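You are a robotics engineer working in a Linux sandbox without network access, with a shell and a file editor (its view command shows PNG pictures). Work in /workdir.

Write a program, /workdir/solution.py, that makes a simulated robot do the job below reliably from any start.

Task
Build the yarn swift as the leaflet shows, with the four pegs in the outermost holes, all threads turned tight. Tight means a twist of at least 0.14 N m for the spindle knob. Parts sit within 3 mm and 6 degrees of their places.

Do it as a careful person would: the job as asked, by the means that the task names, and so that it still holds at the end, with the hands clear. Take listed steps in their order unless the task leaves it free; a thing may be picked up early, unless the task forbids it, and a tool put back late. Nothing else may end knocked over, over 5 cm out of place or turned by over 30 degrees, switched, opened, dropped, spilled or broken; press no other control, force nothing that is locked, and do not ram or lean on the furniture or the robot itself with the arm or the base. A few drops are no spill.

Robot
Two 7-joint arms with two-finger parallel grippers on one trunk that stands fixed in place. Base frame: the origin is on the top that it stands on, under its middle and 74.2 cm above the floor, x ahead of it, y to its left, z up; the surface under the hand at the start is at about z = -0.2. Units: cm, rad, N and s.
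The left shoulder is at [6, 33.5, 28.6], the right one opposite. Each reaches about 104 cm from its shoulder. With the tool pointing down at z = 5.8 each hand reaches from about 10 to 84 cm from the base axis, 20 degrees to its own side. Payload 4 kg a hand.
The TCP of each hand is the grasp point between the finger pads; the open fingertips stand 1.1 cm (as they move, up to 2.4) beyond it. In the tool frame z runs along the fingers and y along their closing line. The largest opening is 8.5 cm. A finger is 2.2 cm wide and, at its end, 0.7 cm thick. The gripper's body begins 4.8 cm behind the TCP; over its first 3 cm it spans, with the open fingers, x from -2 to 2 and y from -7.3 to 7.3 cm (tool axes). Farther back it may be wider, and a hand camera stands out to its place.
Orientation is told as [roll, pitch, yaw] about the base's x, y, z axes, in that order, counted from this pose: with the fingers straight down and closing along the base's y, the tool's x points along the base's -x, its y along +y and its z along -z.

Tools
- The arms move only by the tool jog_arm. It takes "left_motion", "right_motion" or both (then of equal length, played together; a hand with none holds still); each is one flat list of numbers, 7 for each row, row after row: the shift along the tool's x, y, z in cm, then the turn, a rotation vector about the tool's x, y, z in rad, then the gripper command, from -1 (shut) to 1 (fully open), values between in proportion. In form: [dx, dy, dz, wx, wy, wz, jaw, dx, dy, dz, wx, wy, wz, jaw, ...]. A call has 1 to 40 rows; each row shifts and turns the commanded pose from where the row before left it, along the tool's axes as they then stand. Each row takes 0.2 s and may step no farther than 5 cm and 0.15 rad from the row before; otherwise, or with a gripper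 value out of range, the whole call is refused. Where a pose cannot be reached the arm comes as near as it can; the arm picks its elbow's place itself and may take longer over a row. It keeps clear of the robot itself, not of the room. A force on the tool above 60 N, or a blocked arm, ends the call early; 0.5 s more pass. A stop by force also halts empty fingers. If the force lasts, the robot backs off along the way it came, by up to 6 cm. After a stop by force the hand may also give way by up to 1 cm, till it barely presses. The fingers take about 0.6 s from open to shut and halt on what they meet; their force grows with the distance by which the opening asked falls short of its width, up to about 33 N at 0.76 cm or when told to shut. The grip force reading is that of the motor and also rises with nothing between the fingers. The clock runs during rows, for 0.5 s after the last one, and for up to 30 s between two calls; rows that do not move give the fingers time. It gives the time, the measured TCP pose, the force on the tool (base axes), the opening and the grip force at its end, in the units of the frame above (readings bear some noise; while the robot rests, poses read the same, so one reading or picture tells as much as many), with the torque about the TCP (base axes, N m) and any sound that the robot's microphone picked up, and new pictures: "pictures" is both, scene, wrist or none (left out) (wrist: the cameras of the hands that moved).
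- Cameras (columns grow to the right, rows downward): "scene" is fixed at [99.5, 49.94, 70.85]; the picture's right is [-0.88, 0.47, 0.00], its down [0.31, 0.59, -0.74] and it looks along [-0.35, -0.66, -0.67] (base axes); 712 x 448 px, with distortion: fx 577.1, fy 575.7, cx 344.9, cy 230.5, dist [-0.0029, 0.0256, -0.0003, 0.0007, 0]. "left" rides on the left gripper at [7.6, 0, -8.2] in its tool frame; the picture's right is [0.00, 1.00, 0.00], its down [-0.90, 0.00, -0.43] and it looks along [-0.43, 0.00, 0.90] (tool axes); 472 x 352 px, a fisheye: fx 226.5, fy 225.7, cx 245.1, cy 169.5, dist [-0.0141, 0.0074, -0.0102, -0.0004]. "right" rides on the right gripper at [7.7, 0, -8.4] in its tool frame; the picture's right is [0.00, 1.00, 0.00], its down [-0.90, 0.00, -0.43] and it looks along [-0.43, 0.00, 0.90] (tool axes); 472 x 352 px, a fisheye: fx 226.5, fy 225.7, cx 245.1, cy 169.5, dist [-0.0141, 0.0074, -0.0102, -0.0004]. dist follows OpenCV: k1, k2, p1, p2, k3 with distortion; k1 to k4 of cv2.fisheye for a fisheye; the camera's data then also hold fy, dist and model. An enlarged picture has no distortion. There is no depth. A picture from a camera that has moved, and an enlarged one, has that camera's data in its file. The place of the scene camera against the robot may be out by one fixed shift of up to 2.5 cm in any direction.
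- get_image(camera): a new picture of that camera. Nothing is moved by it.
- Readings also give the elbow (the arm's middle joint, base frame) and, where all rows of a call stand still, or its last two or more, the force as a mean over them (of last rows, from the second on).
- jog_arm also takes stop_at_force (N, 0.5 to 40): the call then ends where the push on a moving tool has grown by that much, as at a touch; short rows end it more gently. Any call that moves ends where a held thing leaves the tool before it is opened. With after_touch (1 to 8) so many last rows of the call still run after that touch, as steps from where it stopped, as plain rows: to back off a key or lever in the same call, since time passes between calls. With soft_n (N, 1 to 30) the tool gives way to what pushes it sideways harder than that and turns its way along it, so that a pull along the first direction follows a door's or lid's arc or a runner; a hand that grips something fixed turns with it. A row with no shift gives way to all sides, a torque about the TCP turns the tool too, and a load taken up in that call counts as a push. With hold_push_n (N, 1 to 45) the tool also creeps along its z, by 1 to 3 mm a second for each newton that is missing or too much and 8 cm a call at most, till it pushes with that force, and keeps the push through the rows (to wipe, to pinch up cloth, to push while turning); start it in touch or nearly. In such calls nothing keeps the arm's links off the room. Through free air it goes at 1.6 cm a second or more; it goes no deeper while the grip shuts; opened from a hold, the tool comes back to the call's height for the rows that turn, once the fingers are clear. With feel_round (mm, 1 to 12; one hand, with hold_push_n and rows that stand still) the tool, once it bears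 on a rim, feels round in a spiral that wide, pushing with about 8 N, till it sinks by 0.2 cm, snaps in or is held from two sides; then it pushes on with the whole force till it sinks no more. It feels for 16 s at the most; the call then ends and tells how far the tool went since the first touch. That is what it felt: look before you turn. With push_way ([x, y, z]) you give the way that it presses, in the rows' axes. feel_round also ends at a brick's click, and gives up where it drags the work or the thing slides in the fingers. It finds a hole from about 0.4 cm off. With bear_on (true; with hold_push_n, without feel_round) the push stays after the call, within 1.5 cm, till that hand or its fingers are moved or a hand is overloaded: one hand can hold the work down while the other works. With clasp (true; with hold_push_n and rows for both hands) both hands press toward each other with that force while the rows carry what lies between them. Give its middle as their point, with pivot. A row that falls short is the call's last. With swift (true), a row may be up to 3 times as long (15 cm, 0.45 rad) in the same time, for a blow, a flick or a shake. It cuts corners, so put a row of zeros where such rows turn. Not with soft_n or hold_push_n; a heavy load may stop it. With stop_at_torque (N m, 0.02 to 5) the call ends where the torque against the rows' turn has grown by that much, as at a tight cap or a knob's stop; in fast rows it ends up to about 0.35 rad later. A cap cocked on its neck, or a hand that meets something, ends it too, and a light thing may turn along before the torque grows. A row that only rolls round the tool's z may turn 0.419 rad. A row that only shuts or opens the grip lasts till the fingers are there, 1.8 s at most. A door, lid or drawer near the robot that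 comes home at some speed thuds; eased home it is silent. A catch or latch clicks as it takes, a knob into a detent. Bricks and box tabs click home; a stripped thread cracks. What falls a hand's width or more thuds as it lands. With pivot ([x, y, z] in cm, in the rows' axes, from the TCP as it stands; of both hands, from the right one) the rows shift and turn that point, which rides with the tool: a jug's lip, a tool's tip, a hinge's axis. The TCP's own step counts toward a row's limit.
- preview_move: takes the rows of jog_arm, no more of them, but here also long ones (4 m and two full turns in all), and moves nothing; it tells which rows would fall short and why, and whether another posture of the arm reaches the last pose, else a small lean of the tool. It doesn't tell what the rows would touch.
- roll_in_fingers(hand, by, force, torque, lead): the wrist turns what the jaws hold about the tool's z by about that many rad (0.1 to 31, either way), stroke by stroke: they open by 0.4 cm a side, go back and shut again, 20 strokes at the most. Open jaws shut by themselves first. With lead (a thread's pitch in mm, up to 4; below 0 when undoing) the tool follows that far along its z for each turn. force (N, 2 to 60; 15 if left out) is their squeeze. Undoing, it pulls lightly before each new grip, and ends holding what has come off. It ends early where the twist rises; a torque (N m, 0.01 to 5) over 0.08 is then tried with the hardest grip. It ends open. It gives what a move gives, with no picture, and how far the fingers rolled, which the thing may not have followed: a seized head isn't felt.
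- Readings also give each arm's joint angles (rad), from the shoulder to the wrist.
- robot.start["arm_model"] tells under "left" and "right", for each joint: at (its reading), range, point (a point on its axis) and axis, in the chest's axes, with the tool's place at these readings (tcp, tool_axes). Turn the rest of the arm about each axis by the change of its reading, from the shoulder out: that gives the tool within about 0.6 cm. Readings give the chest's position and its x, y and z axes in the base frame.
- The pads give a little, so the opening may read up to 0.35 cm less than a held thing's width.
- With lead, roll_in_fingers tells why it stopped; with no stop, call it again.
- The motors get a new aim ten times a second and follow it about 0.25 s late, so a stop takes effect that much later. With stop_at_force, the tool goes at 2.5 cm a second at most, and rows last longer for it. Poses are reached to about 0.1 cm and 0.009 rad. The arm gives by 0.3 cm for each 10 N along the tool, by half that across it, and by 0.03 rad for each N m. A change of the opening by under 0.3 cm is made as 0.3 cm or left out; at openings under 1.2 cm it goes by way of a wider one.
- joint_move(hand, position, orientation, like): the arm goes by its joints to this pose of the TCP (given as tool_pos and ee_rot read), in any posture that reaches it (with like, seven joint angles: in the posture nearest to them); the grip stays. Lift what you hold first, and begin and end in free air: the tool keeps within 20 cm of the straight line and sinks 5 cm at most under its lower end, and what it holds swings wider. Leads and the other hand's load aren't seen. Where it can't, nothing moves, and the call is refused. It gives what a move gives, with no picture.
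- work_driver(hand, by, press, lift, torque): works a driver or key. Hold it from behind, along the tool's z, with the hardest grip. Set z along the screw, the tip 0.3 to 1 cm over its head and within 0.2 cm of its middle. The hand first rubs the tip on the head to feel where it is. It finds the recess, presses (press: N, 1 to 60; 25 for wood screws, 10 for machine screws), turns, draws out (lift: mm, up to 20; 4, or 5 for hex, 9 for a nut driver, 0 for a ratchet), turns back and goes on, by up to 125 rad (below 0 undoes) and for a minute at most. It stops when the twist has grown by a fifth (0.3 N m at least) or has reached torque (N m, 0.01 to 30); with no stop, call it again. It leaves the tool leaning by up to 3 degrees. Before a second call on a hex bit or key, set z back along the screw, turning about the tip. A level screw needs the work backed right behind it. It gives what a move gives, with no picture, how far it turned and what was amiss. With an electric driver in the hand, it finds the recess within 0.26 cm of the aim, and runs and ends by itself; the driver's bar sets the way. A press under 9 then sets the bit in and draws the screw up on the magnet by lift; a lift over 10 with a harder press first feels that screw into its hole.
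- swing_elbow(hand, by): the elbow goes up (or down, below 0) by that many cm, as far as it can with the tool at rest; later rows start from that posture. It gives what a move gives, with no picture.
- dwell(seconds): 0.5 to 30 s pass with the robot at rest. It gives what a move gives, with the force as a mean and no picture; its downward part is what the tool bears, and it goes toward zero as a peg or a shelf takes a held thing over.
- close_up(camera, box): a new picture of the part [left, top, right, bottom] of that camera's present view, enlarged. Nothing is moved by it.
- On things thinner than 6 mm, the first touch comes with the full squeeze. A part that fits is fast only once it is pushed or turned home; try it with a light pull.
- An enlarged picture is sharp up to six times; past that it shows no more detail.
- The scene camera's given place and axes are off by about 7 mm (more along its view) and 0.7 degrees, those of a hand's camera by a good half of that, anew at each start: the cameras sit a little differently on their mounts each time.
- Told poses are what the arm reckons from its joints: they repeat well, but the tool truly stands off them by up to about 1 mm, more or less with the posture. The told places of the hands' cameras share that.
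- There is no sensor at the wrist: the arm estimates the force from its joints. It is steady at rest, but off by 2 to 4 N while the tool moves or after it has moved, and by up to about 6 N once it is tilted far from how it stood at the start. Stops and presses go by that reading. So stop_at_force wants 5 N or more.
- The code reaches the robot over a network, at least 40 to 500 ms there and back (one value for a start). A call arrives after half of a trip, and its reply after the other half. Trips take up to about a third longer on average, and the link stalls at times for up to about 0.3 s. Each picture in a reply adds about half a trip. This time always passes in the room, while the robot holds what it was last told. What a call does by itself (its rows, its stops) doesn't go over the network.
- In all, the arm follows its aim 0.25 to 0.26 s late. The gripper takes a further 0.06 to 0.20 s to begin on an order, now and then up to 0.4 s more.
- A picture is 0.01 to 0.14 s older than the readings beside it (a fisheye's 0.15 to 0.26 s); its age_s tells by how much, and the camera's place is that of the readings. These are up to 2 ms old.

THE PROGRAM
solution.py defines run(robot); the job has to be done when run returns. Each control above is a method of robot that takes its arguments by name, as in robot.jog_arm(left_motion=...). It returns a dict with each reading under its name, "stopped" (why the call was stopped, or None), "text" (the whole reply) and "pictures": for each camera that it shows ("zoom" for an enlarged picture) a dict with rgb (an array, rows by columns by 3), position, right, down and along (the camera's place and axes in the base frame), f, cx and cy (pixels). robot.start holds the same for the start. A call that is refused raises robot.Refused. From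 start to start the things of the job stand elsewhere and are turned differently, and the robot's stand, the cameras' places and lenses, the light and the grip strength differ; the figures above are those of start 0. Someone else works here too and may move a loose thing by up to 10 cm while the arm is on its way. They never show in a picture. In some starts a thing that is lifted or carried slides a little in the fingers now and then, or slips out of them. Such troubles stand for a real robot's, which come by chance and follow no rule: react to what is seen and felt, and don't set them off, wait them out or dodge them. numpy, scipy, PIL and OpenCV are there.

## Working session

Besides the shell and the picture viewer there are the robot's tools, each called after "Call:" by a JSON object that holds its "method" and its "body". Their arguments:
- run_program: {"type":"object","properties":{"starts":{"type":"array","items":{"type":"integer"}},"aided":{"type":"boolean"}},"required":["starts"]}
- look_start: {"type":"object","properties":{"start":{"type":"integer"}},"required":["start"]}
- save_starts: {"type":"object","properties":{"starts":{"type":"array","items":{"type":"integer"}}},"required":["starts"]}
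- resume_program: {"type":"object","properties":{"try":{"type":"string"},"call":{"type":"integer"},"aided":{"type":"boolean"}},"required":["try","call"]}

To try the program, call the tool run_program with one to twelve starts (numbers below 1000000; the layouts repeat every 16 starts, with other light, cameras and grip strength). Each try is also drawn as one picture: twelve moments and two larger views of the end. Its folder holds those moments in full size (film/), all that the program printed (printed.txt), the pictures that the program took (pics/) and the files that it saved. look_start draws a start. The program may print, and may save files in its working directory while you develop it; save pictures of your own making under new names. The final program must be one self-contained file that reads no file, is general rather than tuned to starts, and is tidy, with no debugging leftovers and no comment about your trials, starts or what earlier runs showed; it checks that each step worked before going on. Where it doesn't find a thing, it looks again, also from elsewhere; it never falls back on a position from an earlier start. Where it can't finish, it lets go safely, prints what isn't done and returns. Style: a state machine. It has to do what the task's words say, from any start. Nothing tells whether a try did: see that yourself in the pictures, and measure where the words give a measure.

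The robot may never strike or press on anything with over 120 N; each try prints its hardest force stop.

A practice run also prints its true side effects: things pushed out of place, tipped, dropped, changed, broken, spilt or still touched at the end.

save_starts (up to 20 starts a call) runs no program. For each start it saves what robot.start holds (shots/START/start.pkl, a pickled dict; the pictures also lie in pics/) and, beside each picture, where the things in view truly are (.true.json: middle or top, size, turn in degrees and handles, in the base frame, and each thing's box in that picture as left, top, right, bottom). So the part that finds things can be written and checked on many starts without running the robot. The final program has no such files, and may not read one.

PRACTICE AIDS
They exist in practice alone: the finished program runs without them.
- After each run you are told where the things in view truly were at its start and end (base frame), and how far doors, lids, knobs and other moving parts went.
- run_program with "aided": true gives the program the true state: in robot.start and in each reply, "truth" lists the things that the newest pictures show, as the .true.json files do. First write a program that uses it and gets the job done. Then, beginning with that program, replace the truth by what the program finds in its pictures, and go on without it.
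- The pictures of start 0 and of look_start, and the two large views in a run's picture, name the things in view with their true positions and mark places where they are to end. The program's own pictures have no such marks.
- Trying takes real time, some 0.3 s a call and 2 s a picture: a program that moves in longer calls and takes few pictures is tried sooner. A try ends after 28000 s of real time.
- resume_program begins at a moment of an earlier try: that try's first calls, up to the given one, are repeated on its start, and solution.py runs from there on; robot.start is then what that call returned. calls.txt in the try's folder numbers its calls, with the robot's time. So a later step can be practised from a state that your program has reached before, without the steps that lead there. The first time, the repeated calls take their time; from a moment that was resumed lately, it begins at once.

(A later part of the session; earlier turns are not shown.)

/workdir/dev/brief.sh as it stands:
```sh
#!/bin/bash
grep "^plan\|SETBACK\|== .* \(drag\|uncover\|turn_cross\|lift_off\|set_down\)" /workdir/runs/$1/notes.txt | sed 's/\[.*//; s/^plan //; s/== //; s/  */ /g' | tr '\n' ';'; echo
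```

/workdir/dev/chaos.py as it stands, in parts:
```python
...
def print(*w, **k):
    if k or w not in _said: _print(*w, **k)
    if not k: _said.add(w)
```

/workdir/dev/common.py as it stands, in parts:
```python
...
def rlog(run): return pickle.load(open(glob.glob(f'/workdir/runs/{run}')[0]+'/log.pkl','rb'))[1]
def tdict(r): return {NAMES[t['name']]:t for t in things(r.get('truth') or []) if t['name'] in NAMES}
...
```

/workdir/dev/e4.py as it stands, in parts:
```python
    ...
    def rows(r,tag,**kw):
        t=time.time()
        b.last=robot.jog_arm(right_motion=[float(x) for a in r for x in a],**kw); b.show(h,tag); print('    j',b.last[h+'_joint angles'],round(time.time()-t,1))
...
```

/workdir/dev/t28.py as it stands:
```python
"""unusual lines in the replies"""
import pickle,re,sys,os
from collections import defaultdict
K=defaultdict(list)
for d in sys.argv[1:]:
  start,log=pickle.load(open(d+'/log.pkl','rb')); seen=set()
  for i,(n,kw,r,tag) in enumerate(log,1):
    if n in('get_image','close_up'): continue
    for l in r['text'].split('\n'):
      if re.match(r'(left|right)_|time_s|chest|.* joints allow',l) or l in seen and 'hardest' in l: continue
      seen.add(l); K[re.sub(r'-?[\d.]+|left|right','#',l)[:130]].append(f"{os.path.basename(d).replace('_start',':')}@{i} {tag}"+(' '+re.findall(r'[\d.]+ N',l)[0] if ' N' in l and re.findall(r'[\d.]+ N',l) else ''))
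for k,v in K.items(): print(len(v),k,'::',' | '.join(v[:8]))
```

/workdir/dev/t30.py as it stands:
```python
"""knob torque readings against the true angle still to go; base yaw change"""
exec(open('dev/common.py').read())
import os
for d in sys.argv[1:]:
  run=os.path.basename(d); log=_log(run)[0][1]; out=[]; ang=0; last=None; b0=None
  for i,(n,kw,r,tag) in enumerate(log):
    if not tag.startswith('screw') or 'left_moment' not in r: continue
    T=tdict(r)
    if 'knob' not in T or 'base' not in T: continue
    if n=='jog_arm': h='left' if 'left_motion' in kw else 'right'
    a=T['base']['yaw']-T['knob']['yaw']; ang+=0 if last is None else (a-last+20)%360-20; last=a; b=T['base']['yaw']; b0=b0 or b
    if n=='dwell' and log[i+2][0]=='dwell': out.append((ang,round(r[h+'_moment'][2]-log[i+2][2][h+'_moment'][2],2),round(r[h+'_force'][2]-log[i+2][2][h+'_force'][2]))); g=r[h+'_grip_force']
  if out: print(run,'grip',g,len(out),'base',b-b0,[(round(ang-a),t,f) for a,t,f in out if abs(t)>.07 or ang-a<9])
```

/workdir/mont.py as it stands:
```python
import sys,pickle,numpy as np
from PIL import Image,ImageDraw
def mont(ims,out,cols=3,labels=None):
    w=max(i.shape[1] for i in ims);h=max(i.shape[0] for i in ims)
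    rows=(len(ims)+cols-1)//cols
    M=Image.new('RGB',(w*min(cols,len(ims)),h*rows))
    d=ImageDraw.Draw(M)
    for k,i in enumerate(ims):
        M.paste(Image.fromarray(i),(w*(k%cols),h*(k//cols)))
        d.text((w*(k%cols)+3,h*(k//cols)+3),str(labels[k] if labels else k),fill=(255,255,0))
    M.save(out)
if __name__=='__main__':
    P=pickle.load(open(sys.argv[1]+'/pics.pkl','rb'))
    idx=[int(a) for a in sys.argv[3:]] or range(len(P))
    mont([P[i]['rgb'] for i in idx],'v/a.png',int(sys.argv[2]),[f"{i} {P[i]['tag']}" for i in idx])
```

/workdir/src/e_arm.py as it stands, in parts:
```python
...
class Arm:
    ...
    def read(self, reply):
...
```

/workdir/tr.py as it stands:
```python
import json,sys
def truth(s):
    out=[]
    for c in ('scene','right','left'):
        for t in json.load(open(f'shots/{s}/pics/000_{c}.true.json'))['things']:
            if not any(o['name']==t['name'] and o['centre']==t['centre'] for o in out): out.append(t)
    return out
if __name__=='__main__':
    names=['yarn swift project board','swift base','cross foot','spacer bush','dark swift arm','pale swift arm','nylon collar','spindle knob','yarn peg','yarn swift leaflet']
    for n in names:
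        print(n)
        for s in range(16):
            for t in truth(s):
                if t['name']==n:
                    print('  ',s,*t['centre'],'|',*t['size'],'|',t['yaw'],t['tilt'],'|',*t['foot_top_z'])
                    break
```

Call:
{"method": "run_program", "body": {"starts": [62,63,64,65,66,67,68,69,70,71,72,74], "aided": true}}

```text
start 62: the program ran to its end; ended at 997 s after 477 calls; force stops 0; side effects: none; picture: runs/035_start62/film.png
truly, at the start (base frame, cm): cross foot middle [68.0, -36.4, 1.6], turned 90.0 degrees; spacer bush middle [63.5, -27.3, 2.0], turned 80.0 degrees; dark swift arm middle [53.4, -31.1, 1.6], turned 90.0 degrees; pale swift arm middle [46.4, -31.1, 1.6], turned 90.0 degrees; nylon collar middle [61.3, -14.1, 1.2], turned -64.0 degrees; yarn peg middle [67.9, 22.7, 6.4], turned 90.0 degrees; yarn peg middle [61.3, 22.7, 6.4], turned 90.0 degrees; yarn peg middle [54.7, 22.8, 6.4], turned 90.0 degrees; yarn peg middle [48.1, 22.8, 6.4], turned 90.0 degrees; spindle knob middle [73.2, -27.7, 1.7], turned 34.0 degrees; yarn swift leaflet middle [27.7, -31.4, 13.6], turned 93.0 degrees; swift base middle [57.9, 1.8, 5.0], turned 90.0 degrees; yarn swift project board middle [57.8, -12.3, 1.2], turned 90.0 degrees; duster middle [40.5, 43.7, 1.3], its own corners [[46.2, 41.6, 1.0], [45.7, 49.8, -0.2], [32.4, 37.2, -0.2], [37.6, 30.0, 0.0]], 32% lying open
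truly, at the end (base frame, cm): cross foot middle [58.1, 1.8, 1.6], turned 179.0 degrees; spacer bush middle [58.1, 1.7, 3.9], turned 110.0 degrees; dark swift arm middle [58.1, 1.8, 6.2], turned -48.0 degrees; pale swift arm middle [58.1, 1.8, 6.1], turned 42.0 degrees; nylon collar middle [58.1, 1.8, 7.6], turned -114.0 degrees; yarn peg middle [46.7, 14.2, 10.9], turned 118.0 degrees; yarn peg middle [70.7, 13.2, 10.9], turned 58.0 degrees; yarn peg middle [45.6, -9.6, 10.9], turned 13.0 degrees; yarn peg middle [69.5, -10.8, 10.9], turned 42.0 degrees; spindle knob middle [58.1, 1.8, 9.3], turned 3.0 degrees; duster middle [40.5, 43.7, 1.3], its own corners [[46.2, 41.6, 1.0], [45.7, 49.8, -0.2], [32.4, 37.2, -0.2], [37.6, 30.0, 0.0]], 32% lying open; yarn swift leaflet middle [27.7, -31.4, 13.6], turned 93.0 degrees; purple band t-shirt middle [38.9, -71.7, 4.1], its own corners (two of the hem, then the upper outer ends) [[52.0, -71.8, 0.2], [38.2, -74.2, -0.1], [49.3, -59.5, -0.1], [46.8, -78.2, -0.1]], the middle of its top edge [26.1, -68.8, 0.3], 13% lying open
The swift is built.
real 1603 cpu 134 calls 477 from 2867

start 63: the program ran to its end; ended at 974 s after 478 calls; force stops 0; side effects: none; picture: runs/035_start63/film.png
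truly, at the start (base frame, cm): cross foot middle [70.2, -17.9, 1.4], turned 97.0 degrees; spacer bush middle [61.4, 8.1, 1.8], turned -30.0 degrees; dark swift arm middle [54.3, -14.3, 1.4], turned 97.0 degrees; pale swift arm middle [46.9, -15.2, 1.4], turned 97.0 degrees; nylon collar middle [59.1, 2.0, 0.9], turned 162.0 degrees; yarn peg middle [62.6, 43.8, 6.3], turned 97.0 degrees; yarn peg middle [55.7, 43.0, 6.3], turned 97.0 degrees; yarn peg middle [48.8, 42.2, 6.3], turned 97.0 degrees; yarn peg middle [41.9, 41.4, 6.3], turned 97.0 degrees; spindle knob middle [59.9, -11.2, 1.5], turned -33.0 degrees; yarn swift leaflet middle [19.3, -4.1, 12.9], turned 101.0 degrees; yarn swift project board middle [56.5, 5.9, 0.9], turned 97.0 degrees; swift base middle [54.7, 20.7, 4.9], turned 97.0 degrees; duster middle [32.5, 59.5, 0.9], its own corners [[38.5, 58.1, 0.6], [37.0, 66.1, -0.5], [25.3, 52.0, -0.5], [31.3, 45.5, -0.4]], 32% lying open
truly, at the end (base frame, cm): cross foot middle [54.9, 20.8, 1.4], turned 4.0 degrees; dark swift arm middle [55.0, 20.8, 6.1], turned 140.0 degrees; pale swift arm middle [54.9, 20.8, 6.1], turned -130.0 degrees; nylon collar middle [54.9, 20.8, 7.6], turned 176.0 degrees; yarn peg middle [41.2, 32.2, 11.1], turned 21.0 degrees; yarn peg middle [66.3, 34.5, 11.1], turned 126.0 degrees; yarn peg middle [43.5, 7.1, 11.1], turned 65.0 degrees; yarn peg middle [68.7, 9.3, 11.1], turned 110.0 degrees; spindle knob middle [54.9, 20.8, 9.4], turned 5.0 degrees; purple band t-shirt middle [44.9, -55.3, 3.8], its own corners (two of the hem, then the upper outer ends) [[57.9, -53.9, -0.2], [44.4, -57.8, -0.4], [53.7, -42.0, -0.5], [53.5, -60.8, -0.5]], the middle of its top edge [31.8, -53.9, -0.1], 13% lying open; duster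 middle [32.5, 59.5, 0.9], its own corners [[38.5, 58.1, 0.6], [37.0, 66.1, -0.5], [25.3, 52.0, -0.5], [31.3, 45.5, -0.4]], 32% lying open
The swift is built.
real 1627 cpu 137 calls 478 from 2824

start 64: the program ran to its end; ended at 1185 s after 520 calls; force stops 0; side effects: none; picture: runs/035_start64/film.png
truly, at the start (base frame, cm): cross foot middle [76.2, -40.5, 1.6], turned 97.0 degrees; spacer bush middle [70.6, -10.2, 2.1], turned -25.0 degrees; dark swift arm middle [51.5, -20.7, 1.7], turned 90.0 degrees; pale swift arm middle [44.9, -25.6, 1.7], turned 94.0 degrees; nylon collar middle [68.0, -24.9, 1.2], turned -100.0 degrees; yarn peg middle [65.9, 24.7, 6.6], turned 93.0 degrees; yarn peg middle [59.1, 24.3, 6.6], turned 93.0 degrees; yarn peg middle [52.2, 23.9, 6.6], turned 93.0 degrees; yarn peg middle [45.4, 23.5, 6.6], turned 93.0 degrees; spindle knob middle [60.9, -38.3, 1.8], turned -6.0 degrees; swift base middle [56.9, 2.5, 5.2], turned 93.0 degrees; yarn swift leaflet middle [24.7, -30.4, 12.9], turned 85.0 degrees; yarn swift project board middle [57.8, -12.2, 1.2], turned 93.0 degrees; duster middle [36.9, 42.6, 1.3], its own corners [[42.8, 40.9, 1.0], [41.7, 49.1, -0.2], [29.2, 35.6, -0.2], [34.9, 28.7, 0.0]], 32% lying open
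truly, at the end (base frame, cm): cross foot middle [57.1, 2.5, 1.7], turned 169.0 degrees; spacer bush middle [57.1, 2.6, 4.1], turned -55.0 degrees; dark swift arm middle [57.1, 2.5, 6.4], turned -58.0 degrees; pale swift arm middle [57.1, 2.6, 6.4], turned 32.0 degrees; nylon collar middle [57.1, 2.6, 7.9], turned -86.0 degrees; yarn peg middle [47.8, 17.5, 11.3], turned 107.0 degrees; yarn peg middle [72.0, 11.8, 11.3], turned 122.0 degrees; yarn peg middle [42.2, -6.8, 11.3], turned 2.0 degrees; yarn peg middle [66.4, -12.4, 11.3], turned 17.0 degrees; spindle knob middle [57.1, 2.5, 9.6], turned -32.0 degrees; duster middle [36.9, 42.6, 1.3], its own corners [[42.8, 40.9, 1.0], [41.7, 49.1, -0.2], [29.2, 35.6, -0.2], [34.9, 28.7, 0.0]], 32% lying open; purple band t-shirt middle [42.9, -72.7, 4.1], its own corners (two of the hem, then the upper outer ends) [[55.9, -71.9, 0.2], [42.2, -75.2, -0.1], [52.4, -59.8, -0.1], [51.1, -78.6, -0.1]], the middle of its top edge [29.9, -70.6, 0.3], 13% lying open; yarn swift leaflet middle [24.7, -30.4, 12.9], turned 85.0 degrees
The swift is built.
real 1710 cpu 151 calls 520 from 2775

start 65: the program ran to its end; ended at 1254 s after 540 calls; force stops 0; side effects: none; picture: runs/035_start65/film.png
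truly, at the start (base frame, cm): cross foot middle [69.9, -28.3, 1.2], turned 78.0 degrees; spacer bush middle [56.2, -13.5, 1.5], turned -63.0 degrees; dark swift arm middle [50.8, -20.2, 1.2], turned 86.0 degrees; pale swift arm middle [43.7, -19.7, 1.2], turned 86.0 degrees; nylon collar middle [56.9, -6.3, 0.7], turned -49.0 degrees; yarn peg middle [68.7, 32.6, 5.9], turned 86.0 degrees; yarn peg middle [62.1, 33.0, 5.9], turned 86.0 degrees; yarn peg middle [55.5, 33.5, 5.9], turned 86.0 degrees; yarn peg middle [49.0, 34.0, 5.9], turned 86.0 degrees; spindle knob middle [72.1, -11.0, 1.0], turned 67.0 degrees; duster middle [42.7, 55.3, 0.8], its own corners [[48.3, 52.9, 0.5], [48.3, 61.1, -0.7], [34.2, 49.4, -0.7], [38.9, 41.8, -0.5]], 32% lying open; yarn swift project board middle [56.4, -1.7, 0.7], turned 86.0 degrees; yarn swift leaflet middle [23.3, -4.4, 12.8], turned 90.0 degrees; swift base middle [57.4, 12.4, 4.5], turned 86.0 degrees
truly, at the end (base frame, cm): cross foot middle [57.5, 12.4, 1.2], turned 6.0 degrees; dark swift arm middle [57.4, 12.5, 5.7], turned 137.0 degrees; pale swift arm middle [57.4, 12.5, 5.7], turned 48.0 degrees; nylon collar middle [57.5, 12.5, 7.1], turned -26.0 degrees; yarn peg middle [68.7, 25.1, 10.4], turned 78.0 degrees; yarn peg middle [44.9, 24.0, 10.4], turned 2.0 degrees; yarn peg middle [69.9, 1.1, 10.4], turned 17.0 degrees; yarn peg middle [46.1, -0.1, 10.4], turned 123.0 degrees; spindle knob middle [57.5, 12.5, 8.8], turned 113.0 degrees; duster middle [42.7, 55.3, 0.8], its own corners [[48.3, 52.9, 0.5], [48.3, 61.1, -0.7], [34.2, 49.4, -0.7], [38.9, 41.8, -0.5]], 32% lying open; purple band t-shirt middle [33.7, -59.8, 3.6], its own corners (two of the hem, then the upper outer ends) [[46.7, -60.7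, -0.3], [32.7, -62.2, -0.6], [44.8, -48.3, -0.6], [41.1, -66.7, -0.6]], the middle of its top edge [21.1, -56.0, -0.2], 13% lying open
The swift is built.
real 1799 cpu 152 calls 540 from 2867

start 66: the program ran to its end; ended at 1014 s after 528 calls; force stops 0; side effects: none; picture: runs/035_start66/film.png
truly, at the start (base frame, cm): cross foot middle [67.6, -18.8, 1.1], turned 92.0 degrees; spacer bush middle [53.0, -23.0, 1.4], turned 92.0 degrees; dark swift arm middle [53.4, 5.9, 1.1], turned 85.0 degrees; pale swift arm middle [46.0, -12.6, 1.1], turned 85.0 degrees; nylon collar middle [64.6, 7.2, 0.6], turned 50.0 degrees; yarn peg middle [71.4, 39.5, 5.8], turned 85.0 degrees; yarn peg middle [64.8, 40.0, 5.8], turned 85.0 degrees; yarn peg middle [58.3, 40.5, 5.8], turned 85.0 degrees; yarn peg middle [51.7, 41.1, 5.8], turned 85.0 degrees; spindle knob middle [59.2, -13.2, 1.2], turned -66.0 degrees; yarn swift leaflet middle [22.7, -3.9, 12.0], turned 77.0 degrees; yarn swift project board middle [58.8, 5.3, 0.6], turned 85.0 degrees; swift base middle [59.9, 19.4, 4.4], turned 85.0 degrees; duster middle [45.6, 62.4, 0.7], its own corners [[51.2, 59.9, 0.4], [51.3, 68.1, -0.8], [37.1, 56.5, -0.8], [41.7, 48.9, -0.6]], 32% lying open
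truly, at the end (base frame, cm): cross foot middle [60.0, 19.3, 1.1], turned -4.0 degrees; spacer bush middle [60.0, 19.4, 3.3], turned 155.0 degrees; dark swift arm middle [60.0, 19.3, 5.6], turned -49.0 degrees; pale swift arm middle [60.0, 19.3, 5.6], turned -139.0 degrees; nylon collar middle [60.0, 19.3, 7.0], turned 51.0 degrees; yarn peg middle [72.8, 30.6, 10.3], turned 72.0 degrees; yarn peg middle [48.8, 32.1, 10.3], turned 102.0 degrees; yarn peg middle [71.2, 6.6, 10.3], turned 26.0 degrees; yarn peg middle [47.2, 8.1, 10.3], turned 116.0 degrees; spindle knob middle [60.0, 19.4, 8.7], turned 150.0 degrees; purple band t-shirt middle [35.5, -52.6, 3.5], its own corners (two of the hem, then the upper outer ends) [[48.6, -53.7, -0.4], [34.6, -55.0, -0.7], [46.8, -41.2, -0.7], [42.9, -59.6, -0.7]], the middle of its top edge [23.0, -48.7, -0.3], 13% lying open; duster middle [45.6, 62.4, 0.7], its own corners [[51.2, 59.9, 0.4], [51.3, 68.1, -0.8], [37.1, 56.5, -0.8], [41.7, 48.9, -0.6]], 32% lying open
The swift is built.
real 1605 cpu 151 calls 528 from 2823

start 67: the program ran to its end; ended at 1013 s after 512 calls; force stops 0; side effects: none; picture: runs/035_start67/film.png
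truly, at the start (base frame, cm): cross foot middle [68.8, -16.7, 0.9], turned 87.0 degrees; spacer bush middle [60.3, -7.8, 1.3], turned 76.0 degrees; dark swift arm middle [54.5, -10.9, 0.9], turned 87.0 degrees; pale swift arm middle [47.5, -10.6, 0.9], turned 87.0 degrees; nylon collar middle [60.2, -1.5, 0.5], turned 123.0 degrees; yarn peg middle [71.2, 42.1, 5.6], turned 87.0 degrees; yarn peg middle [64.6, 42.4, 5.6], turned 87.0 degrees; yarn peg middle [58.0, 42.8, 5.6], turned 87.0 degrees; yarn peg middle [51.5, 43.1, 5.6], turned 87.0 degrees; spindle knob middle [61.1, -23.2, 1.0], turned -4.0 degrees; yarn swift leaflet middle [25.7, -4.8, 13.1], turned 80.0 degrees; swift base middle [60.3, 21.8, 4.3], turned 87.0 degrees; yarn swift project board middle [59.7, 7.7, 0.5], turned 87.0 degrees
truly, at the end (base frame, cm): cross foot middle [60.6, 21.7, 0.9], turned -6.0 degrees; spacer bush middle [60.6, 21.6, 3.2], turned 29.0 degrees; dark swift arm middle [60.6, 21.6, 5.4], turned 128.0 degrees; pale swift arm middle [60.6, 21.7, 5.4], turned -141.0 degrees; nylon collar middle [60.6, 21.7, 6.8], turned 126.0 degrees; yarn peg middle [50.1, 34.8, 10.1], turned 113.0 degrees; yarn peg middle [73.8, 32.2, 10.1], turned 53.0 degrees; yarn peg middle [47.4, 11.1, 10.1], turned 54.0 degrees; yarn peg middle [71.1, 8.4, 10.1], turned 8.0 degrees; spindle knob middle [60.6, 21.7, 8.5], turned 71.0 degrees; purple band t-shirt middle [38.3, -50.9, 3.4], its own corners (two of the hem, then the upper outer ends) [[51.4, -51.6, -0.5], [37.5, -53.3, -0.8], [49.2, -39.1, -0.8], [45.9, -57.7, -0.8]], the middle of its top edge [25.7, -47.4, -0.4], 13% lying open; duster middle [44.7, 64.4, 0.6], its own corners [[50.4, 62.1, 0.3], [50.2, 70.3, -0.9], [36.3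, 58.2, -0.9], [41.2, 50.8, -0.7]], 32% lying open
The swift is built.
real 1612 cpu 138 calls 512 from 2774

start 68: the program ran to its end; ended at 1083 s after 554 calls; force stops 0; side effects: none; picture: runs/035_start68/film.png
truly, at the start (base frame, cm): cross foot middle [68.9, -16.8, 1.6], turned 95.0 degrees; spacer bush middle [61.1, 1.6, 2.0], turned 68.0 degrees; dark swift arm middle [53.7, -12.8, 1.6], turned 95.0 degrees; pale swift arm middle [46.6, -13.4, 1.6], turned 95.0 degrees; nylon collar middle [69.7, 2.6, 1.1], turned 1.0 degrees; yarn peg middle [63.3, 42.9, 6.4], turned 95.0 degrees; yarn peg middle [56.7, 42.4, 6.4], turned 95.0 degrees; yarn peg middle [50.0, 41.8, 6.4], turned 95.0 degrees; yarn peg middle [43.3, 41.2, 6.4], turned 95.0 degrees; spindle knob middle [61.6, -24.9, 1.7], turned 113.0 degrees; yarn swift leaflet middle [18.9, -5.5, 12.0], turned 94.0 degrees; swift base middle [55.2, 20.9, 5.0], turned 95.0 degrees; yarn swift project board middle [56.4, 6.6, 1.1], turned 95.0 degrees; duster middle [34.0, 60.9, 1.2], its own corners [[40.0, 59.3, 0.9], [38.7, 67.4, -0.3], [26.6, 53.6, -0.3], [32.4, 46.9, -0.1]], 32% lying open
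truly, at the end (base frame, cm): cross foot middle [55.4, 20.8, 1.6], turned 9.0 degrees; dark swift arm middle [55.3, 20.8, 6.2], turned 139.0 degrees; pale swift arm middle [55.3, 20.8, 6.2], turned -130.0 degrees; nylon collar middle [55.3, 20.8, 7.6], turned 12.0 degrees; yarn peg middle [42.2, 31.9, 11.0], turned 64.0 degrees; yarn peg middle [66.5, 34.0, 10.9], turned 124.0 degrees; yarn peg middle [44.1, 7.7, 10.9], turned 64.0 degrees; yarn peg middle [68.4, 9.6, 11.0], turned 109.0 degrees; spindle knob middle [55.4, 20.8, 9.3], turned 30.0 degrees; purple band t-shirt middle [43.0, -54.2, 4.0], its own corners (two of the hem, then the upper outer ends) [[56.0, -53.2, 0.1], [42.4, -56.8, -0.2], [52.2, -41.2, -0.2], [51.4, -60.0, -0.2]], the middle of its top edge [30.0, -52.5, 0.2], 13% lying open; duster middle [34.0, 60.9, 1.2], its own corners [[40.0, 59.3, 0.9], [38.7, 67.4, -0.3], [26.6, 53.6, -0.3], [32.4, 46.9, -0.1]], 32% lying open
The swift is built.
real 1681 cpu 144 calls 554 from 2848

start 69: the program ran to its end; ended at 1312 s after 640 calls; force stops 0; side effects: none; picture: runs/035_start69/film.png
truly, at the start (base frame, cm): cross foot middle [69.6, -15.5, 1.4], turned 90.0 degrees; spacer bush middle [70.4, 7.1, 1.8], turned -141.0 degrees; dark swift arm middle [54.5, -10.1, 1.4], turned 90.0 degrees; pale swift arm middle [47.2, -10.1, 1.4], turned 90.0 degrees; nylon collar middle [64.2, 1.9, 0.9], turned -111.0 degrees; yarn peg middle [69.2, 45.6, 6.3], turned 90.0 degrees; yarn peg middle [62.4, 45.6, 6.3], turned 90.0 degrees; yarn peg middle [55.6, 45.6, 6.3], turned 90.0 degrees; yarn peg middle [48.7, 45.6, 6.3], turned 90.0 degrees; spindle knob middle [74.4, -1.9, 1.5], turned 146.0 degrees; purple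 band t-shirt middle [40.2, -50.1, 3.8], its own corners (two of the hem, then the upper outer ends) [[53.3, -50.2, -0.1], [39.5, -52.6, -0.4], [50.6, -37.9, -0.5], [48.2, -56.6, -0.5]], the middle of its top edge [27.4, -47.2, -0.1], 13% lying open; swift base middle [58.9, 24.0, 4.9], turned 90.0 degrees; duster middle [41.4, 65.3, 0.9], its own corners [[47.2, 63.3, 0.7], [46.6, 71.4, -0.5], [33.3, 58.8, -0.5], [38.5, 51.6, -0.3]], 32% lying open; yarn swift project board middle [58.9, 9.3, 0.9], turned 90.0 degrees
truly, at the end (base frame, cm): cross foot middle [59.1, 23.9, 1.4], turned -5.0 degrees; spacer bush middle [59.1, 23.9, 3.7], turned 162.0 degrees; dark swift arm middle [59.1, 23.9, 6.1], turned 129.0 degrees; pale swift arm middle [59.1, 23.9, 6.0], turned -140.0 degrees; yarn peg middle [48.1, 37.5, 10.9], turned 54.0 degrees; yarn peg middle [72.6, 35.2, 10.9], turned 116.0 degrees; yarn peg middle [45.7, 12.6, 10.9], turned 130.0 degrees; yarn peg middle [70.1, 10.3, 10.9], turned 30.0 degrees; spindle knob middle [59.1, 23.9, 9.3], turned 105.0 degrees; purple band t-shirt middle [40.2, -50.1, 3.8], its own corners (two of the hem, then the upper outer ends) [[53.3, -50.2, -0.1], [39.5, -52.6, -0.4], [50.6, -37.9, -0.5], [48.2, -56.6, -0.5]], the middle of its top edge [27.4, -47.2, -0.1], 13% lying open; duster middle [41.4, 65.3, 0.9], its own corners [[47.2, 63.3, 0.7], [46.6, 71.4, -0.5], [33.3, 58.8, -0.5], [38.5, 51.6, -0.3]], 32% lying open; swift base middle [59.1, 23.9, 4.9], turned 84.0 degrees
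peg 4: stopped in row 9 (left hand): the held thing left the tool; the commanded pose is now the measured one
The swift is built.
real 1991 cpu 178 calls 640 from 2783

start 70: the program ran to its end; ended at 1030 s after 540 calls; force stops 0; side effects: none; picture: runs/035_start70/film.png
truly, at the start (base frame, cm): cross foot middle [68.2, -25.3, 1.1], turned 88.0 degrees; spacer bush middle [64.0, -6.0, 1.5], turned -136.0 degrees; dark swift arm middle [53.4, -19.5, 1.1], turned 88.0 degrees; pale swift arm middle [45.0, -23.5, 1.1], turned -92.0 degrees; nylon collar middle [59.3, -22.8, 0.6], turned 177.0 degrees; yarn peg middle [69.7, 35.1, 6.0], turned 88.0 degrees; yarn peg middle [63.0, 35.3, 6.0], turned 88.0 degrees; yarn peg middle [56.2, 35.5, 6.0], turned 88.0 degrees; yarn peg middle [49.5, 35.8, 6.0], turned 88.0 degrees; spindle knob middle [73.4, -19.0, 1.2], turned 123.0 degrees; yarn swift leaflet middle [24.3, -4.3, 11.5], turned 94.0 degrees; swift base middle [58.9, 14.0, 4.6], turned 88.0 degrees; yarn swift project board middle [58.4, -0.4, 0.6], turned 88.0 degrees; duster middle [42.7, 56.1, 0.7], its own corners [[48.4, 53.8, 0.4], [48.0, 62.0, -0.7], [34.4, 49.8, -0.7], [39.4, 42.4, -0.6]], 32% lying open
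truly, at the end (base frame, cm): cross foot middle [58.9, 13.9, 1.1], turned 1.0 degrees; dark swift arm middle [58.9, 13.9, 5.8], turned 133.0 degrees; pale swift arm middle [58.9, 13.9, 5.7], turned -137.0 degrees; nylon collar middle [58.9, 13.9, 7.2], turned -143.0 degrees; yarn peg middle [71.6, 25.7, 10.6], turned 88.0 degrees; yarn peg middle [47.0, 26.6, 10.6], turned 89.0 degrees; yarn peg middle [46.2, 2.1, 10.6], turned -17.0 degrees; yarn peg middle [70.7, 1.3, 10.6], turned 103.0 degrees; spindle knob middle [58.9, 13.9, 8.9], turned 177.0 degrees; purple band t-shirt middle [37.9, -59.3, 3.6], its own corners (two of the hem, then the upper outer ends) [[50.9, -59.8, -0.4], [37.0, -61.7, -0.6], [48.6, -47.4, -0.7], [45.6, -66.0, -0.7]], the middle of its top edge [25.2, -56.0, -0.3], 13% lying open; duster middle [42.7, 56.1, 0.7], its own corners [[48.4, 53.8, 0.4], [48.0, 62.0, -0.7], [34.4, 49.8, -0.7], [39.4, 42.4, -0.6]], 32% lying open
collar: it is no longer where it was
The swift is built.
real 1568 cpu 145 calls 540 from 2787

start 71: the program ran to its end; ended at 1259 s after 589 calls; force stops 0; side effects: none; picture: runs/035_start71/film.png
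truly, at the start (base frame, cm): cross foot middle [75.1, -31.2, 1.4], turned -94.0 degrees; spacer bush middle [63.3, -13.3, 2.0], turned 15.0 degrees; dark swift arm middle [54.2, -26.5, 1.6], turned 95.0 degrees; pale swift arm middle [48.4, -32.0, 1.6], turned 91.0 degrees; nylon collar middle [65.9, -29.4, 1.1], turned 144.0 degrees; yarn peg middle [63.7, 27.9, 6.2], turned 95.0 degrees; yarn peg middle [57.2, 27.3, 6.2], turned 95.0 degrees; yarn peg middle [50.7, 26.8, 6.2], turned 95.0 degrees; yarn peg middle [44.2, 26.2, 6.2], turned 95.0 degrees; spindle knob middle [62.3, -8.2, 1.7], turned 2.0 degrees; yarn swift leaflet middle [26.5, -22.2, 13.4], turned 93.0 degrees; swift base middle [55.7, 6.4, 4.9], turned 95.0 degrees; yarn swift project board middle [56.8, -7.5, 1.1], turned 95.0 degrees; duster middle [34.6, 46.7, 1.2], its own corners [[40.5, 45.2, 0.9], [39.2, 53.2, -0.2], [27.1, 39.5, -0.2], [32.9, 32.8, 0.0]], 32% lying open
truly, at the end (base frame, cm): cross foot middle [56.0, 6.4, 1.6], turned -174.0 degrees; spacer bush middle [56.0, 6.4, 3.8], turned 15.0 degrees; dark swift arm middle [56.0, 6.4, 6.1], turned -39.0 degrees; pale swift arm middle [56.0, 6.4, 6.0], turned 52.0 degrees; nylon collar middle [56.0, 6.4, 7.4], turned 177.0 degrees; yarn peg middle [66.4, 19.6, 10.7], turned 67.0 degrees; yarn peg middle [43.0, 17.1, 10.7], turned 65.0 degrees; yarn peg middle [68.9, -4.2, 10.7], turned 35.0 degrees; yarn peg middle [45.7, -6.8, 10.7], turned 7.0 degrees; spindle knob middle [56.0, 6.4, 9.1], turned -97.0 degrees; duster middle [34.6, 46.7, 1.2], its own corners [[40.5, 45.2, 0.9], [39.2, 53.2, -0.2], [27.1, 39.5, -0.2], [32.9, 32.8, 0.0]], 32% lying open; purple band t-shirt middle [43.4, -68.4, 4.1], its own corners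 (two of the hem, then the upper outer ends) [[56.4, -67.4, 0.2], [42.8, -70.9, -0.1], [52.6, -55.3, -0.2], [51.8, -74.1, -0.2]], the middle of its top edge [30.4, -66.6, 0.2], 13% lying open; yarn swift leaflet middle [26.5, -22.2, 13.4], turned 93.0 degrees
The swift is built.
real 1951 cpu 152 calls 589 from 2805

start 72: the program ran to its end; ended at 1161 s after 549 calls; force stops 0; side effects: none; picture: runs/035_start72/film.png
truly, at the start (base frame, cm): cross foot middle [76.6, -3.9, 0.6], turned -89.0 degrees; spacer bush middle [64.7, -0.4, 1.4], turned -126.0 degrees; dark swift arm middle [54.3, -22.2, 1.0], turned 91.0 degrees; pale swift arm middle [47.0, -10.8, 1.0], turned -94.0 degrees; nylon collar middle [62.7, -31.5, 0.5], turned 172.0 degrees; yarn peg middle [69.9, 36.3, 5.7], turned 90.0 degrees; yarn peg middle [63.3, 36.3, 5.7], turned 90.0 degrees; yarn peg middle [56.8, 36.3, 5.7], turned 90.0 degrees; yarn peg middle [50.3, 36.4, 5.7], turned 90.0 degrees; spindle knob middle [68.1, -11.0, 1.1], turned 73.0 degrees; yarn swift leaflet middle [27.4, -16.8, 12.7], turned 99.0 degrees; swift base middle [60.1, 15.7, 4.4], turned 90.0 degrees; yarn swift project board middle [60.1, 1.7, 0.5], turned 90.0 degrees; duster middle [42.5, 57.6, 0.6], its own corners [[48.2, 55.6, 0.4], [47.6, 63.8, -0.8], [34.4, 51.1, -0.8], [39.6, 43.9, -0.6]], 32% lying open
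truly, at the end (base frame, cm): cross foot middle [60.2, 15.6, 1.0], turned -179.0 degrees; dark swift arm middle [60.2, 15.5, 5.5], turned 135.0 degrees; pale swift arm middle [60.2, 15.5, 5.5], turned 45.0 degrees; nylon collar middle [60.2, 15.5, 6.9], turned -137.0 degrees; yarn peg middle [72.0, 27.4, 10.1], turned 115.0 degrees; yarn peg middle [48.4, 27.3, 10.1], turned 15.0 degrees; yarn peg middle [48.3, 3.7, 10.1], turned -15.0 degrees; yarn peg middle [72.1, 3.7, 10.1], turned 105.0 degrees; spindle knob middle [60.2, 15.6, 8.5], turned 135.0 degrees; purple band t-shirt middle [41.5, -57.8, 3.5], its own corners (two of the hem, then the upper outer ends) [[54.6, -57.9, -0.4], [40.7, -60.3, -0.7], [51.8, -45.6, -0.8], [49.4, -64.2, -0.8]], the middle of its top edge [28.7, -54.9, -0.4], 13% lying open; duster middle [42.5, 57.6, 0.6], its own corners [[48.2, 55.6, 0.4], [47.6, 63.8, -0.8], [34.4, 51.1, -0.8], [39.6, 43.9, -0.6]], 32% lying open
collar: stopped in row 6 (right hand): the held thing left the tool; the commanded pose is now the measured one
The swift is built.
real 1795 cpu 151 calls 549 from 2811

start 74: the program ran to its end; ended at 1513 s after 770 calls; force stops 0; side effects: none; picture: runs/035_start74/film.png
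truly, at the start (base frame, cm): cross foot middle [67.4, -26.7, 1.2], turned 87.0 degrees; spacer bush middle [70.0, -3.7, 1.6], turned -48.0 degrees; dark swift arm middle [51.7, -17.7, 1.2], turned 89.0 degrees; pale swift arm middle [46.2, -20.3, 1.2], turned 87.0 degrees; nylon collar middle [61.5, -21.0, 0.7], turned -95.0 degrees; yarn peg middle [70.1, 32.0, 5.9], turned 87.0 degrees; yarn peg middle [63.6, 32.3, 5.9], turned 87.0 degrees; yarn peg middle [57.1, 32.7, 5.9], turned 87.0 degrees; yarn peg middle [50.5, 33.0, 5.9], turned 87.0 degrees; spindle knob middle [61.1, -30.0, 1.3], turned -79.0 degrees; yarn swift leaflet middle [27.9, -21.3, 11.6], turned 92.0 degrees; swift base middle [59.2, 11.8, 4.5], turned 87.0 degrees; yarn swift project board middle [58.4, -2.3, 0.7], turned 87.0 degrees; duster middle [43.9, 54.6, 0.8], its own corners [[49.5, 52.2, 0.5], [49.4, 60.4, -0.6], [35.5, 48.4, -0.6], [40.3, 41.0, -0.5]], 32% lying open
truly, at the end (base frame, cm): cross foot middle [59.5, 10.9, 1.2], turned -170.0 degrees; dark swift arm middle [59.5, 10.9, 5.7], turned -37.0 degrees; pale swift arm middle [59.5, 10.9, 5.6], turned -126.0 degrees; nylon collar middle [59.5, 10.9, 7.1], turned -54.0 degrees; yarn peg middle [69.5, 24.5, 10.3], turned 84.0 degrees; yarn peg middle [46.2, 21.2, 10.3], turned 83.0 degrees; yarn peg middle [72.9, 0.7, 10.3], turned 22.0 degrees; yarn peg middle [49.6, -2.7, 10.3], turned 84.0 degrees; spindle knob middle [59.5, 10.9, 8.7], turned 53.0 degrees; purple band t-shirt middle [36.7, -60.7, 3.7], its own corners (two of the hem, then the upper outer ends) [[49.7, -61.4, -0.3], [35.8, -63.1, -0.5], [47.6, -49.0, -0.6], [44.2, -67.5, -0.6]], the middle of its top edge [24.0, -57.1, -0.2], 13% lying open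; duster middle [43.9, 54.6, 0.8], its own corners [[49.5, 52.2, 0.5], [49.4, 60.4, -0.6], [35.5, 48.4, -0.6], [40.3, 41.0, -0.5]], 32% lying open; yarn swift leaflet middle [27.9, -21.3, 11.6], turned 92.0 degrees
knob: stopped in row 6 (right hand): the held thing left the tool; the commanded pose is now the measured one
The swift is built.
real 2479 cpu 154 calls 770 from 2839
```

```bash
cd /workdir; export OMP_NUM_THREADS=1; python3 dev/t30.py runs/035_*; python3 dev/t28.py runs/035_* | cut -c1-330; for r in runs/035_*; do echo -n "${r#runs/035_start} "; dev/brief.sh ${r#runs/} | sed 's/[a-z 0-9]* 0 \(left\|right\) True [0-9.]* ;//g'; done
```

```text
035_start62 grip 42.0 13 base -1.0 [(-1, 0.2, 9), (-1, 0.36, 8)]
035_start63 grip 41.0 13 base -3.0 [(0, 0.15, 11), (0, 0.47, 11)]
035_start64 grip 32.9 12 base -15.0 [(0, 0.15, 10), (1, 0.01, 11), (0, 0.37, 10), (0, 0.37, 12)]
035_start65 grip 43.2 14 base 8.0 [(4, 0.17, 12), (0, 0.09, 9), (-1, 0.17, 9), (-1, 0.15, 9), (0, -0.01, 10), (0, 0.29, 11), (0, 0.44, 12)]
035_start66 grip 43.6 13 base 0.0 [(0, 0.26, 10), (1, 0.2, 10), (0, 0.32, 11)]
035_start67 grip 40.1 13 base -5.0 [(13, 0.14, 10), (6, 0.13, 8), (0, 0.35, 9)]
035_start68 grip 39.0 17 base 2.0 [(4, 0.12, 9), (0, 0.42, 10), (0, -0.02, 10), (1, 0.17, 11), (0, 0.34, 10)]
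035_start69 grip 36.0 20 base -6.0 [(383, -0.1, 12), (14, 0.14, 10), (-1, 0.47, 11), (-1, 0.44, 9)]
035_start70 grip 37.1 13 base 2.0 [(-1, 0.4, 11), (1, -0.06, 11), (-1, 0.19, 11), (0, 0.35, 12)]
035_start71 grip 34.4 19 base 0.0 [(1, 0.26, 11), (1, -0.01, 10), (1, 0.35, 10), (1, 0.14, 9), (1, 0.08, 9), (2, 0.13, 8), (0, 0.29, 11)]
035_start72 grip 31.5 13 base 2.0 [(12, 0.13, 10), (9, 0.14, 9), (0, 0.15, 9), (0, 0.23, 9)]
035_start74 grip 40.7 39 base 12.0 [(1, 0.19, 12), (0, 0.14, 11), (1, 0.01, 9), (0, 0.43, 12), (0, -0.02, 11), (2, 0.05, 12), (0, 0.44, 12), (1, -0.04, 11), (0, 0.44, 12), (0, 0.04, 12), (0, 0.43, 12), (0, 0.07, 11), (0, 0.46, 13), (0, 0.12, 12), (1, -0.06, 12), (0, 0.4, 12), (0, 0.01, 12), (0, -0.03, 12), (0, 0.25, 12), (0, -0.16, 12), (0, 0.4, 11), (0, -0.06, 11), (0, 0.41, 12), (0, 0.4, 13)]
23 stopped in row # (# hand): the force on the tool changed by as much as was asked; the commanded pose now lies on the row's line, a :: 035:62@84 lower cross foot | 035:62@229 enter knob | 035:63@231 enter knob | 035:65@180 lower pale arm | 035:65@268 enter knob | 035:66@81 lay_down dark arm | 035:66@142 lower bush | 035:66@281
105 stopped in row # (# hand): the torque grew by the amount asked; the commanded pose is now the measured one :: 035:62@238 screw_on knob | 035:62@246 screw_on knob | 035:62@318 screw_on knob | 035:62@326 screw_on knob | 035:63@240 screw_on knob | 035:63@312 screw_on knob | 035:63@320 screw_on knob | 035:63@328 screw_on knob
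3 stopped in row # (# hand): the held thing # the tool; the commanded pose is now the measured one :: 035:69@528 align peg 4 | 035:72@218 align collar | 035:74@245 lay_down knob
62 
63 
64 dark arm 0 right False 1.8 ;cross foot 0 right False 4.9 ;
65 knob 0 right False 2.9 ;peg 1 0.07 right False 0.0 ;394 turn_cross peg 1;
66 dark arm 0 right False 2.8 ;collar 0 left False 2.8 ;
67 knob 0 right False 0.1 ;
68 collar 0 left False 3.1 ;knob 0 right False 0.0 ;
69 knob 0 left False 1.1 ;SETBACK stopped in row 9 (left hand): the held thing left the tool; the commanded pose is now the measured one;peg 4 -0.4 left False 0.2 ;544 turn_cross peg 4;peg 4 0 left False 5.0 ;peg 4 0.44 left False 0.2 ;581 turn_cross peg 4;
70 180 lift_off pale arm;SETBACK it is no longer where it was;knob 0 right False 0.3 ;
71 cross foot 0 right False 5.3 ;knob 0 right False 0.1 ;peg 1 0.08 right False 0.0 ;444 turn_cross peg 1;
72 cross foot 0 right False 14.1 ;SETBACK stopped in row 6 (right hand): the held thing left the tool; the commanded pose is now the measured one;knob 0 right False 0.1 ;
74 181 lift_off pale arm;knob 0 right False 0.1 ;SETBACK stopped in row 6 (right hand): the held thing left the tool; the commanded pose is now the measured one;knob 0 right False 0.1 ;peg 1 0.24 right False 0.0 ;622 turn_cross peg 1;
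```

```bash
cd /workdir; cat dev/t34.py; cat > dev/x.py <<'E'
exec(open('/workdir/dev/common.py').read())
run=sys.argv[1]; L=[(i,e) for i,e in enumerate(rlog(run),1) if e[3].startswith('screw_on')]
a,b=int(sys.argv[2]),int(sys.argv[3])
h='left' if 'left_motion' in L[0][1][1] else 'right'
for i,(n,kw,r,tag) in L[a:b]:
    if h+'_moment' not in r: continue
    T=tdict(r); rows=np.reshape(kw.get(h+'_motion',[0]*7),(-1,7))
    if n=='jog_arm' and 'hold_push_n' not in kw and rows[0,6]>-1: continue
    print(i,n[:3],'%.2f'%rows[:,5].sum(),'yaw%.1f'%np.degrees(r[h+'_ee_rot'][2]),'g',r[h+'_finger_gap'],'F',*r[h+'_force'],'M',r[h+'_moment'][2],*[T.get(k,{}).get('yaw') for k in('knob','cross foot','dark arm')],'S'*bool(r['stopped']))
E
python3 dev/x.py 035_start74 -88 -20
```

```text
"""last calls of the knob's screwing"""
exec(open('/workdir/dev/common.py').read())
log=rlog(sys.argv[1]); out=[]
for i,(n,kw,r,tag) in list(enumerate(log,1)):
    if 'time_s' not in r or n in('close_up','get_image') or not tag.startswith('screw'): continue
    if n=='jog_arm': h='left' if 'left_motion' in kw else 'right'
    T=tdict(r)
    if r[h+'_finger_gap']<7: out.append(' '.join(map(str,(i,n[:4],len(kw.get(h+'_motion',[]))//7,kw.get('hold_push_n'),r[h+'_tool_pos'][2],r[h+'_finger_gap'],r[h+'_force'],r[h+'_moment'][2],[(T[k]['yaw']) for k in('knob','base','dark arm') if k in T],(r['stopped'] or '')[:30]))))
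print('\n'.join(out[-int(sys.argv[2]):]))
523 dwe 0.00 yaw-77.7 g 3.16 F -4.3 -0.5 10.7 M 0.36 47.0 -178.0 -50.0 
525 dwe 0.00 yaw-77.6 g 4.68 F -0.5 -0.7 -1.6 M 0.24 47.0 -178.0 -50.0 
528 jog 0.00 yaw-70.1 g 3.16 F 1.6 -0.6 -2.3 M 0.12 47.0 -178.0 -50.0 
529 jog 4.59 yaw-70.6 g 3.16 F 0.1 -0.7 -1.7 M -0.02 52.0 -174.0 -48.0 S
530 jog 0.12 yaw-77.7 g 3.12 F -4.8 0.2 10.6 M 0.04 52.0 -174.0 -48.0 
531 dwe 0.00 yaw-77.7 g 3.12 F -4.7 0.0 10.6 M 0.04 52.0 -174.0 -48.0 
533 dwe 0.00 yaw-77.7 g 4.76 F 0.1 0.1 -1.6 M 0.1 52.0 -174.0 -48.0 
536 jog 0.00 yaw-70.1 g 3.16 F -0.8 -0.9 -1.5 M -0.03 52.0 -174.0 -48.0 
537 jog 4.59 yaw-83.2 g 3.08 F -0.7 0.5 -2.1 M 0.09 52.0 -174.0 -48.0 S
538 jog 0.12 yaw-89.0 g 3.08 F -0.8 1.2 10.1 M 0.61 47.0 -176.0 -49.0 
539 dwe 0.00 yaw-89.1 g 3.08 F -0.8 1.4 10.0 M 0.54 47.0 -176.0 -49.0 
541 dwe 0.00 yaw-89.0 g 4.72 F -0.1 -0.2 -1.7 M 0.14 47.0 -176.0 -50.0 
544 jog 0.00 yaw-70.3 g 3.16 F 2.3 0.6 -1.9 M 0.15 47.0 -176.0 -50.0 
545 jog 0.14 yaw-72.1 g 3.16 F -1.0 -1.3 -1.3 M 0.1 51.0 -175.0 -49.0 S
546 jog 0.12 yaw-78.5 g 3.12 F -4.0 -0.2 10.6 M 0.21 51.0 -175.0 -48.0 
547 dwe 0.00 yaw-78.6 g 3.12 F -3.8 -0.1 10.5 M 0.19 51.0 -174.0 -48.0 
549 dwe 0.00 yaw-78.6 g 4.76 F 0.5 -0.1 -1.3 M 0.18 51.0 -174.0 -48.0 
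552 jog 0.00 yaw-69.9 g 3.16 F -0.1 -0.6 -1.2 M 0.08 51.0 -174.0 -48.0 
553 jog 4.59 yaw-72.0 g 3.16 F -0.2 0.1 -1.1 M 0.14 54.0 -172.0 -47.0 S
554 jog 0.12 yaw-78.7 g 3.08 F -3.5 1.8 10.7 M -0.05 54.0 -172.0 -47.0 
555 dwe 0.00 yaw-78.7 g 3.08 F -3.4 1.6 10.6 M -0.06 54.0 -172.0 -47.0 
557 dwe 0.00 yaw-78.8 g 4.72 F 0.4 0.4 -1.4 M -0.03 54.0 -172.0 -47.0 
560 jog 0.00 yaw-70.1 g 3.16 F 0.6 -0.2 -1.0 M -0.07 54.0 -172.0 -47.0 
561 jog 4.59 yaw-80.5 g 3.08 F -0.7 0.6 -1.3 M 0.03 55.0 -171.0 -46.0 S
562 jog 0.12 yaw-86.5 g 3.08 F -1.7 -0.2 10.2 M 0.39 49.0 -173.0 -49.0 
563 dwe 0.00 yaw-86.5 g 3.08 F -1.6 -0.2 10.1 M 0.39 49.0 -174.0 -49.0 
565 dwe 0.00 yaw-86.4 g 4.72 F -0.8 -0.5 -1.7 M 0.14 49.0 -174.0 -49.0 
568 jog 0.00 yaw-69.8 g 3.16 F 1.3 1.3 -3.0 M 0.12 49.0 -174.0 -49.0 
569 jog 0.14 yaw-71.6 g 3.16 F -0.5 -0.2 -3.0 M 0.24 54.0 -171.0 -48.0 S
570 jog 0.12 yaw-78.6 g 3.08 F -4.9 1.2 10.0 M -0.04 54.0 -171.0 -48.0 
571 dwe 0.00 yaw-78.6 g 3.08 F -4.6 1.1 10.0 M -0.02 54.0 -171.0 -48.0 
573 dwe 0.00 yaw-78.6 g 4.72 F -0.7 0.1 -2.3 M 0.14 54.0 -171.0 -48.0 
576 jog 0.00 yaw-70.4 g 3.16 F 1.8 1.0 -1.3 M 0.02 54.0 -171.0 -47.0 
577 jog 4.59 yaw-81.4 g 3.08 F -1.0 -0.3 -0.9 M -0.03 53.0 -173.0 -49.0 S
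578 jog 0.12 yaw-87.1 g 3.08 F -2.7 0.5 10.6 M 0.5 49.0 -174.0 -50.0 
579 dwe 0.00 yaw-87.2 g 3.08 F -2.4 0.4 10.3 M 0.46 49.0 -174.0 -50.0 
581 dwe 0.00 yaw-87.2 g 4.72 F -0.4 -0.6 -0.7 M 0.06 49.0 -174.0 -50.0 
584 jog 0.00 yaw-70.1 g 3.16 F 1.2 0.6 -1.3 M 0.05 49.0 -174.0 -50.0 
585 jog 0.13 yaw-72.7 g 3.16 F -0.8 -1.1 -2.8 M 0.01 53.0 -173.0 -49.0 S
586 jog 0.12 yaw-79.6 g 3.08 F -2.6 0.3 9.8 M 0.1 53.0 -173.0 -49.0 
587 dwe 0.00 yaw-79.6 g 3.08 F -2.4 0.1 9.2 M 0.1 53.0 -173.0 -49.0 
589 dwe 0.00 yaw-79.6 g 4.72 F 0.6 -0.4 -1.5 M 0.16 53.0 -173.0 -49.0 
```

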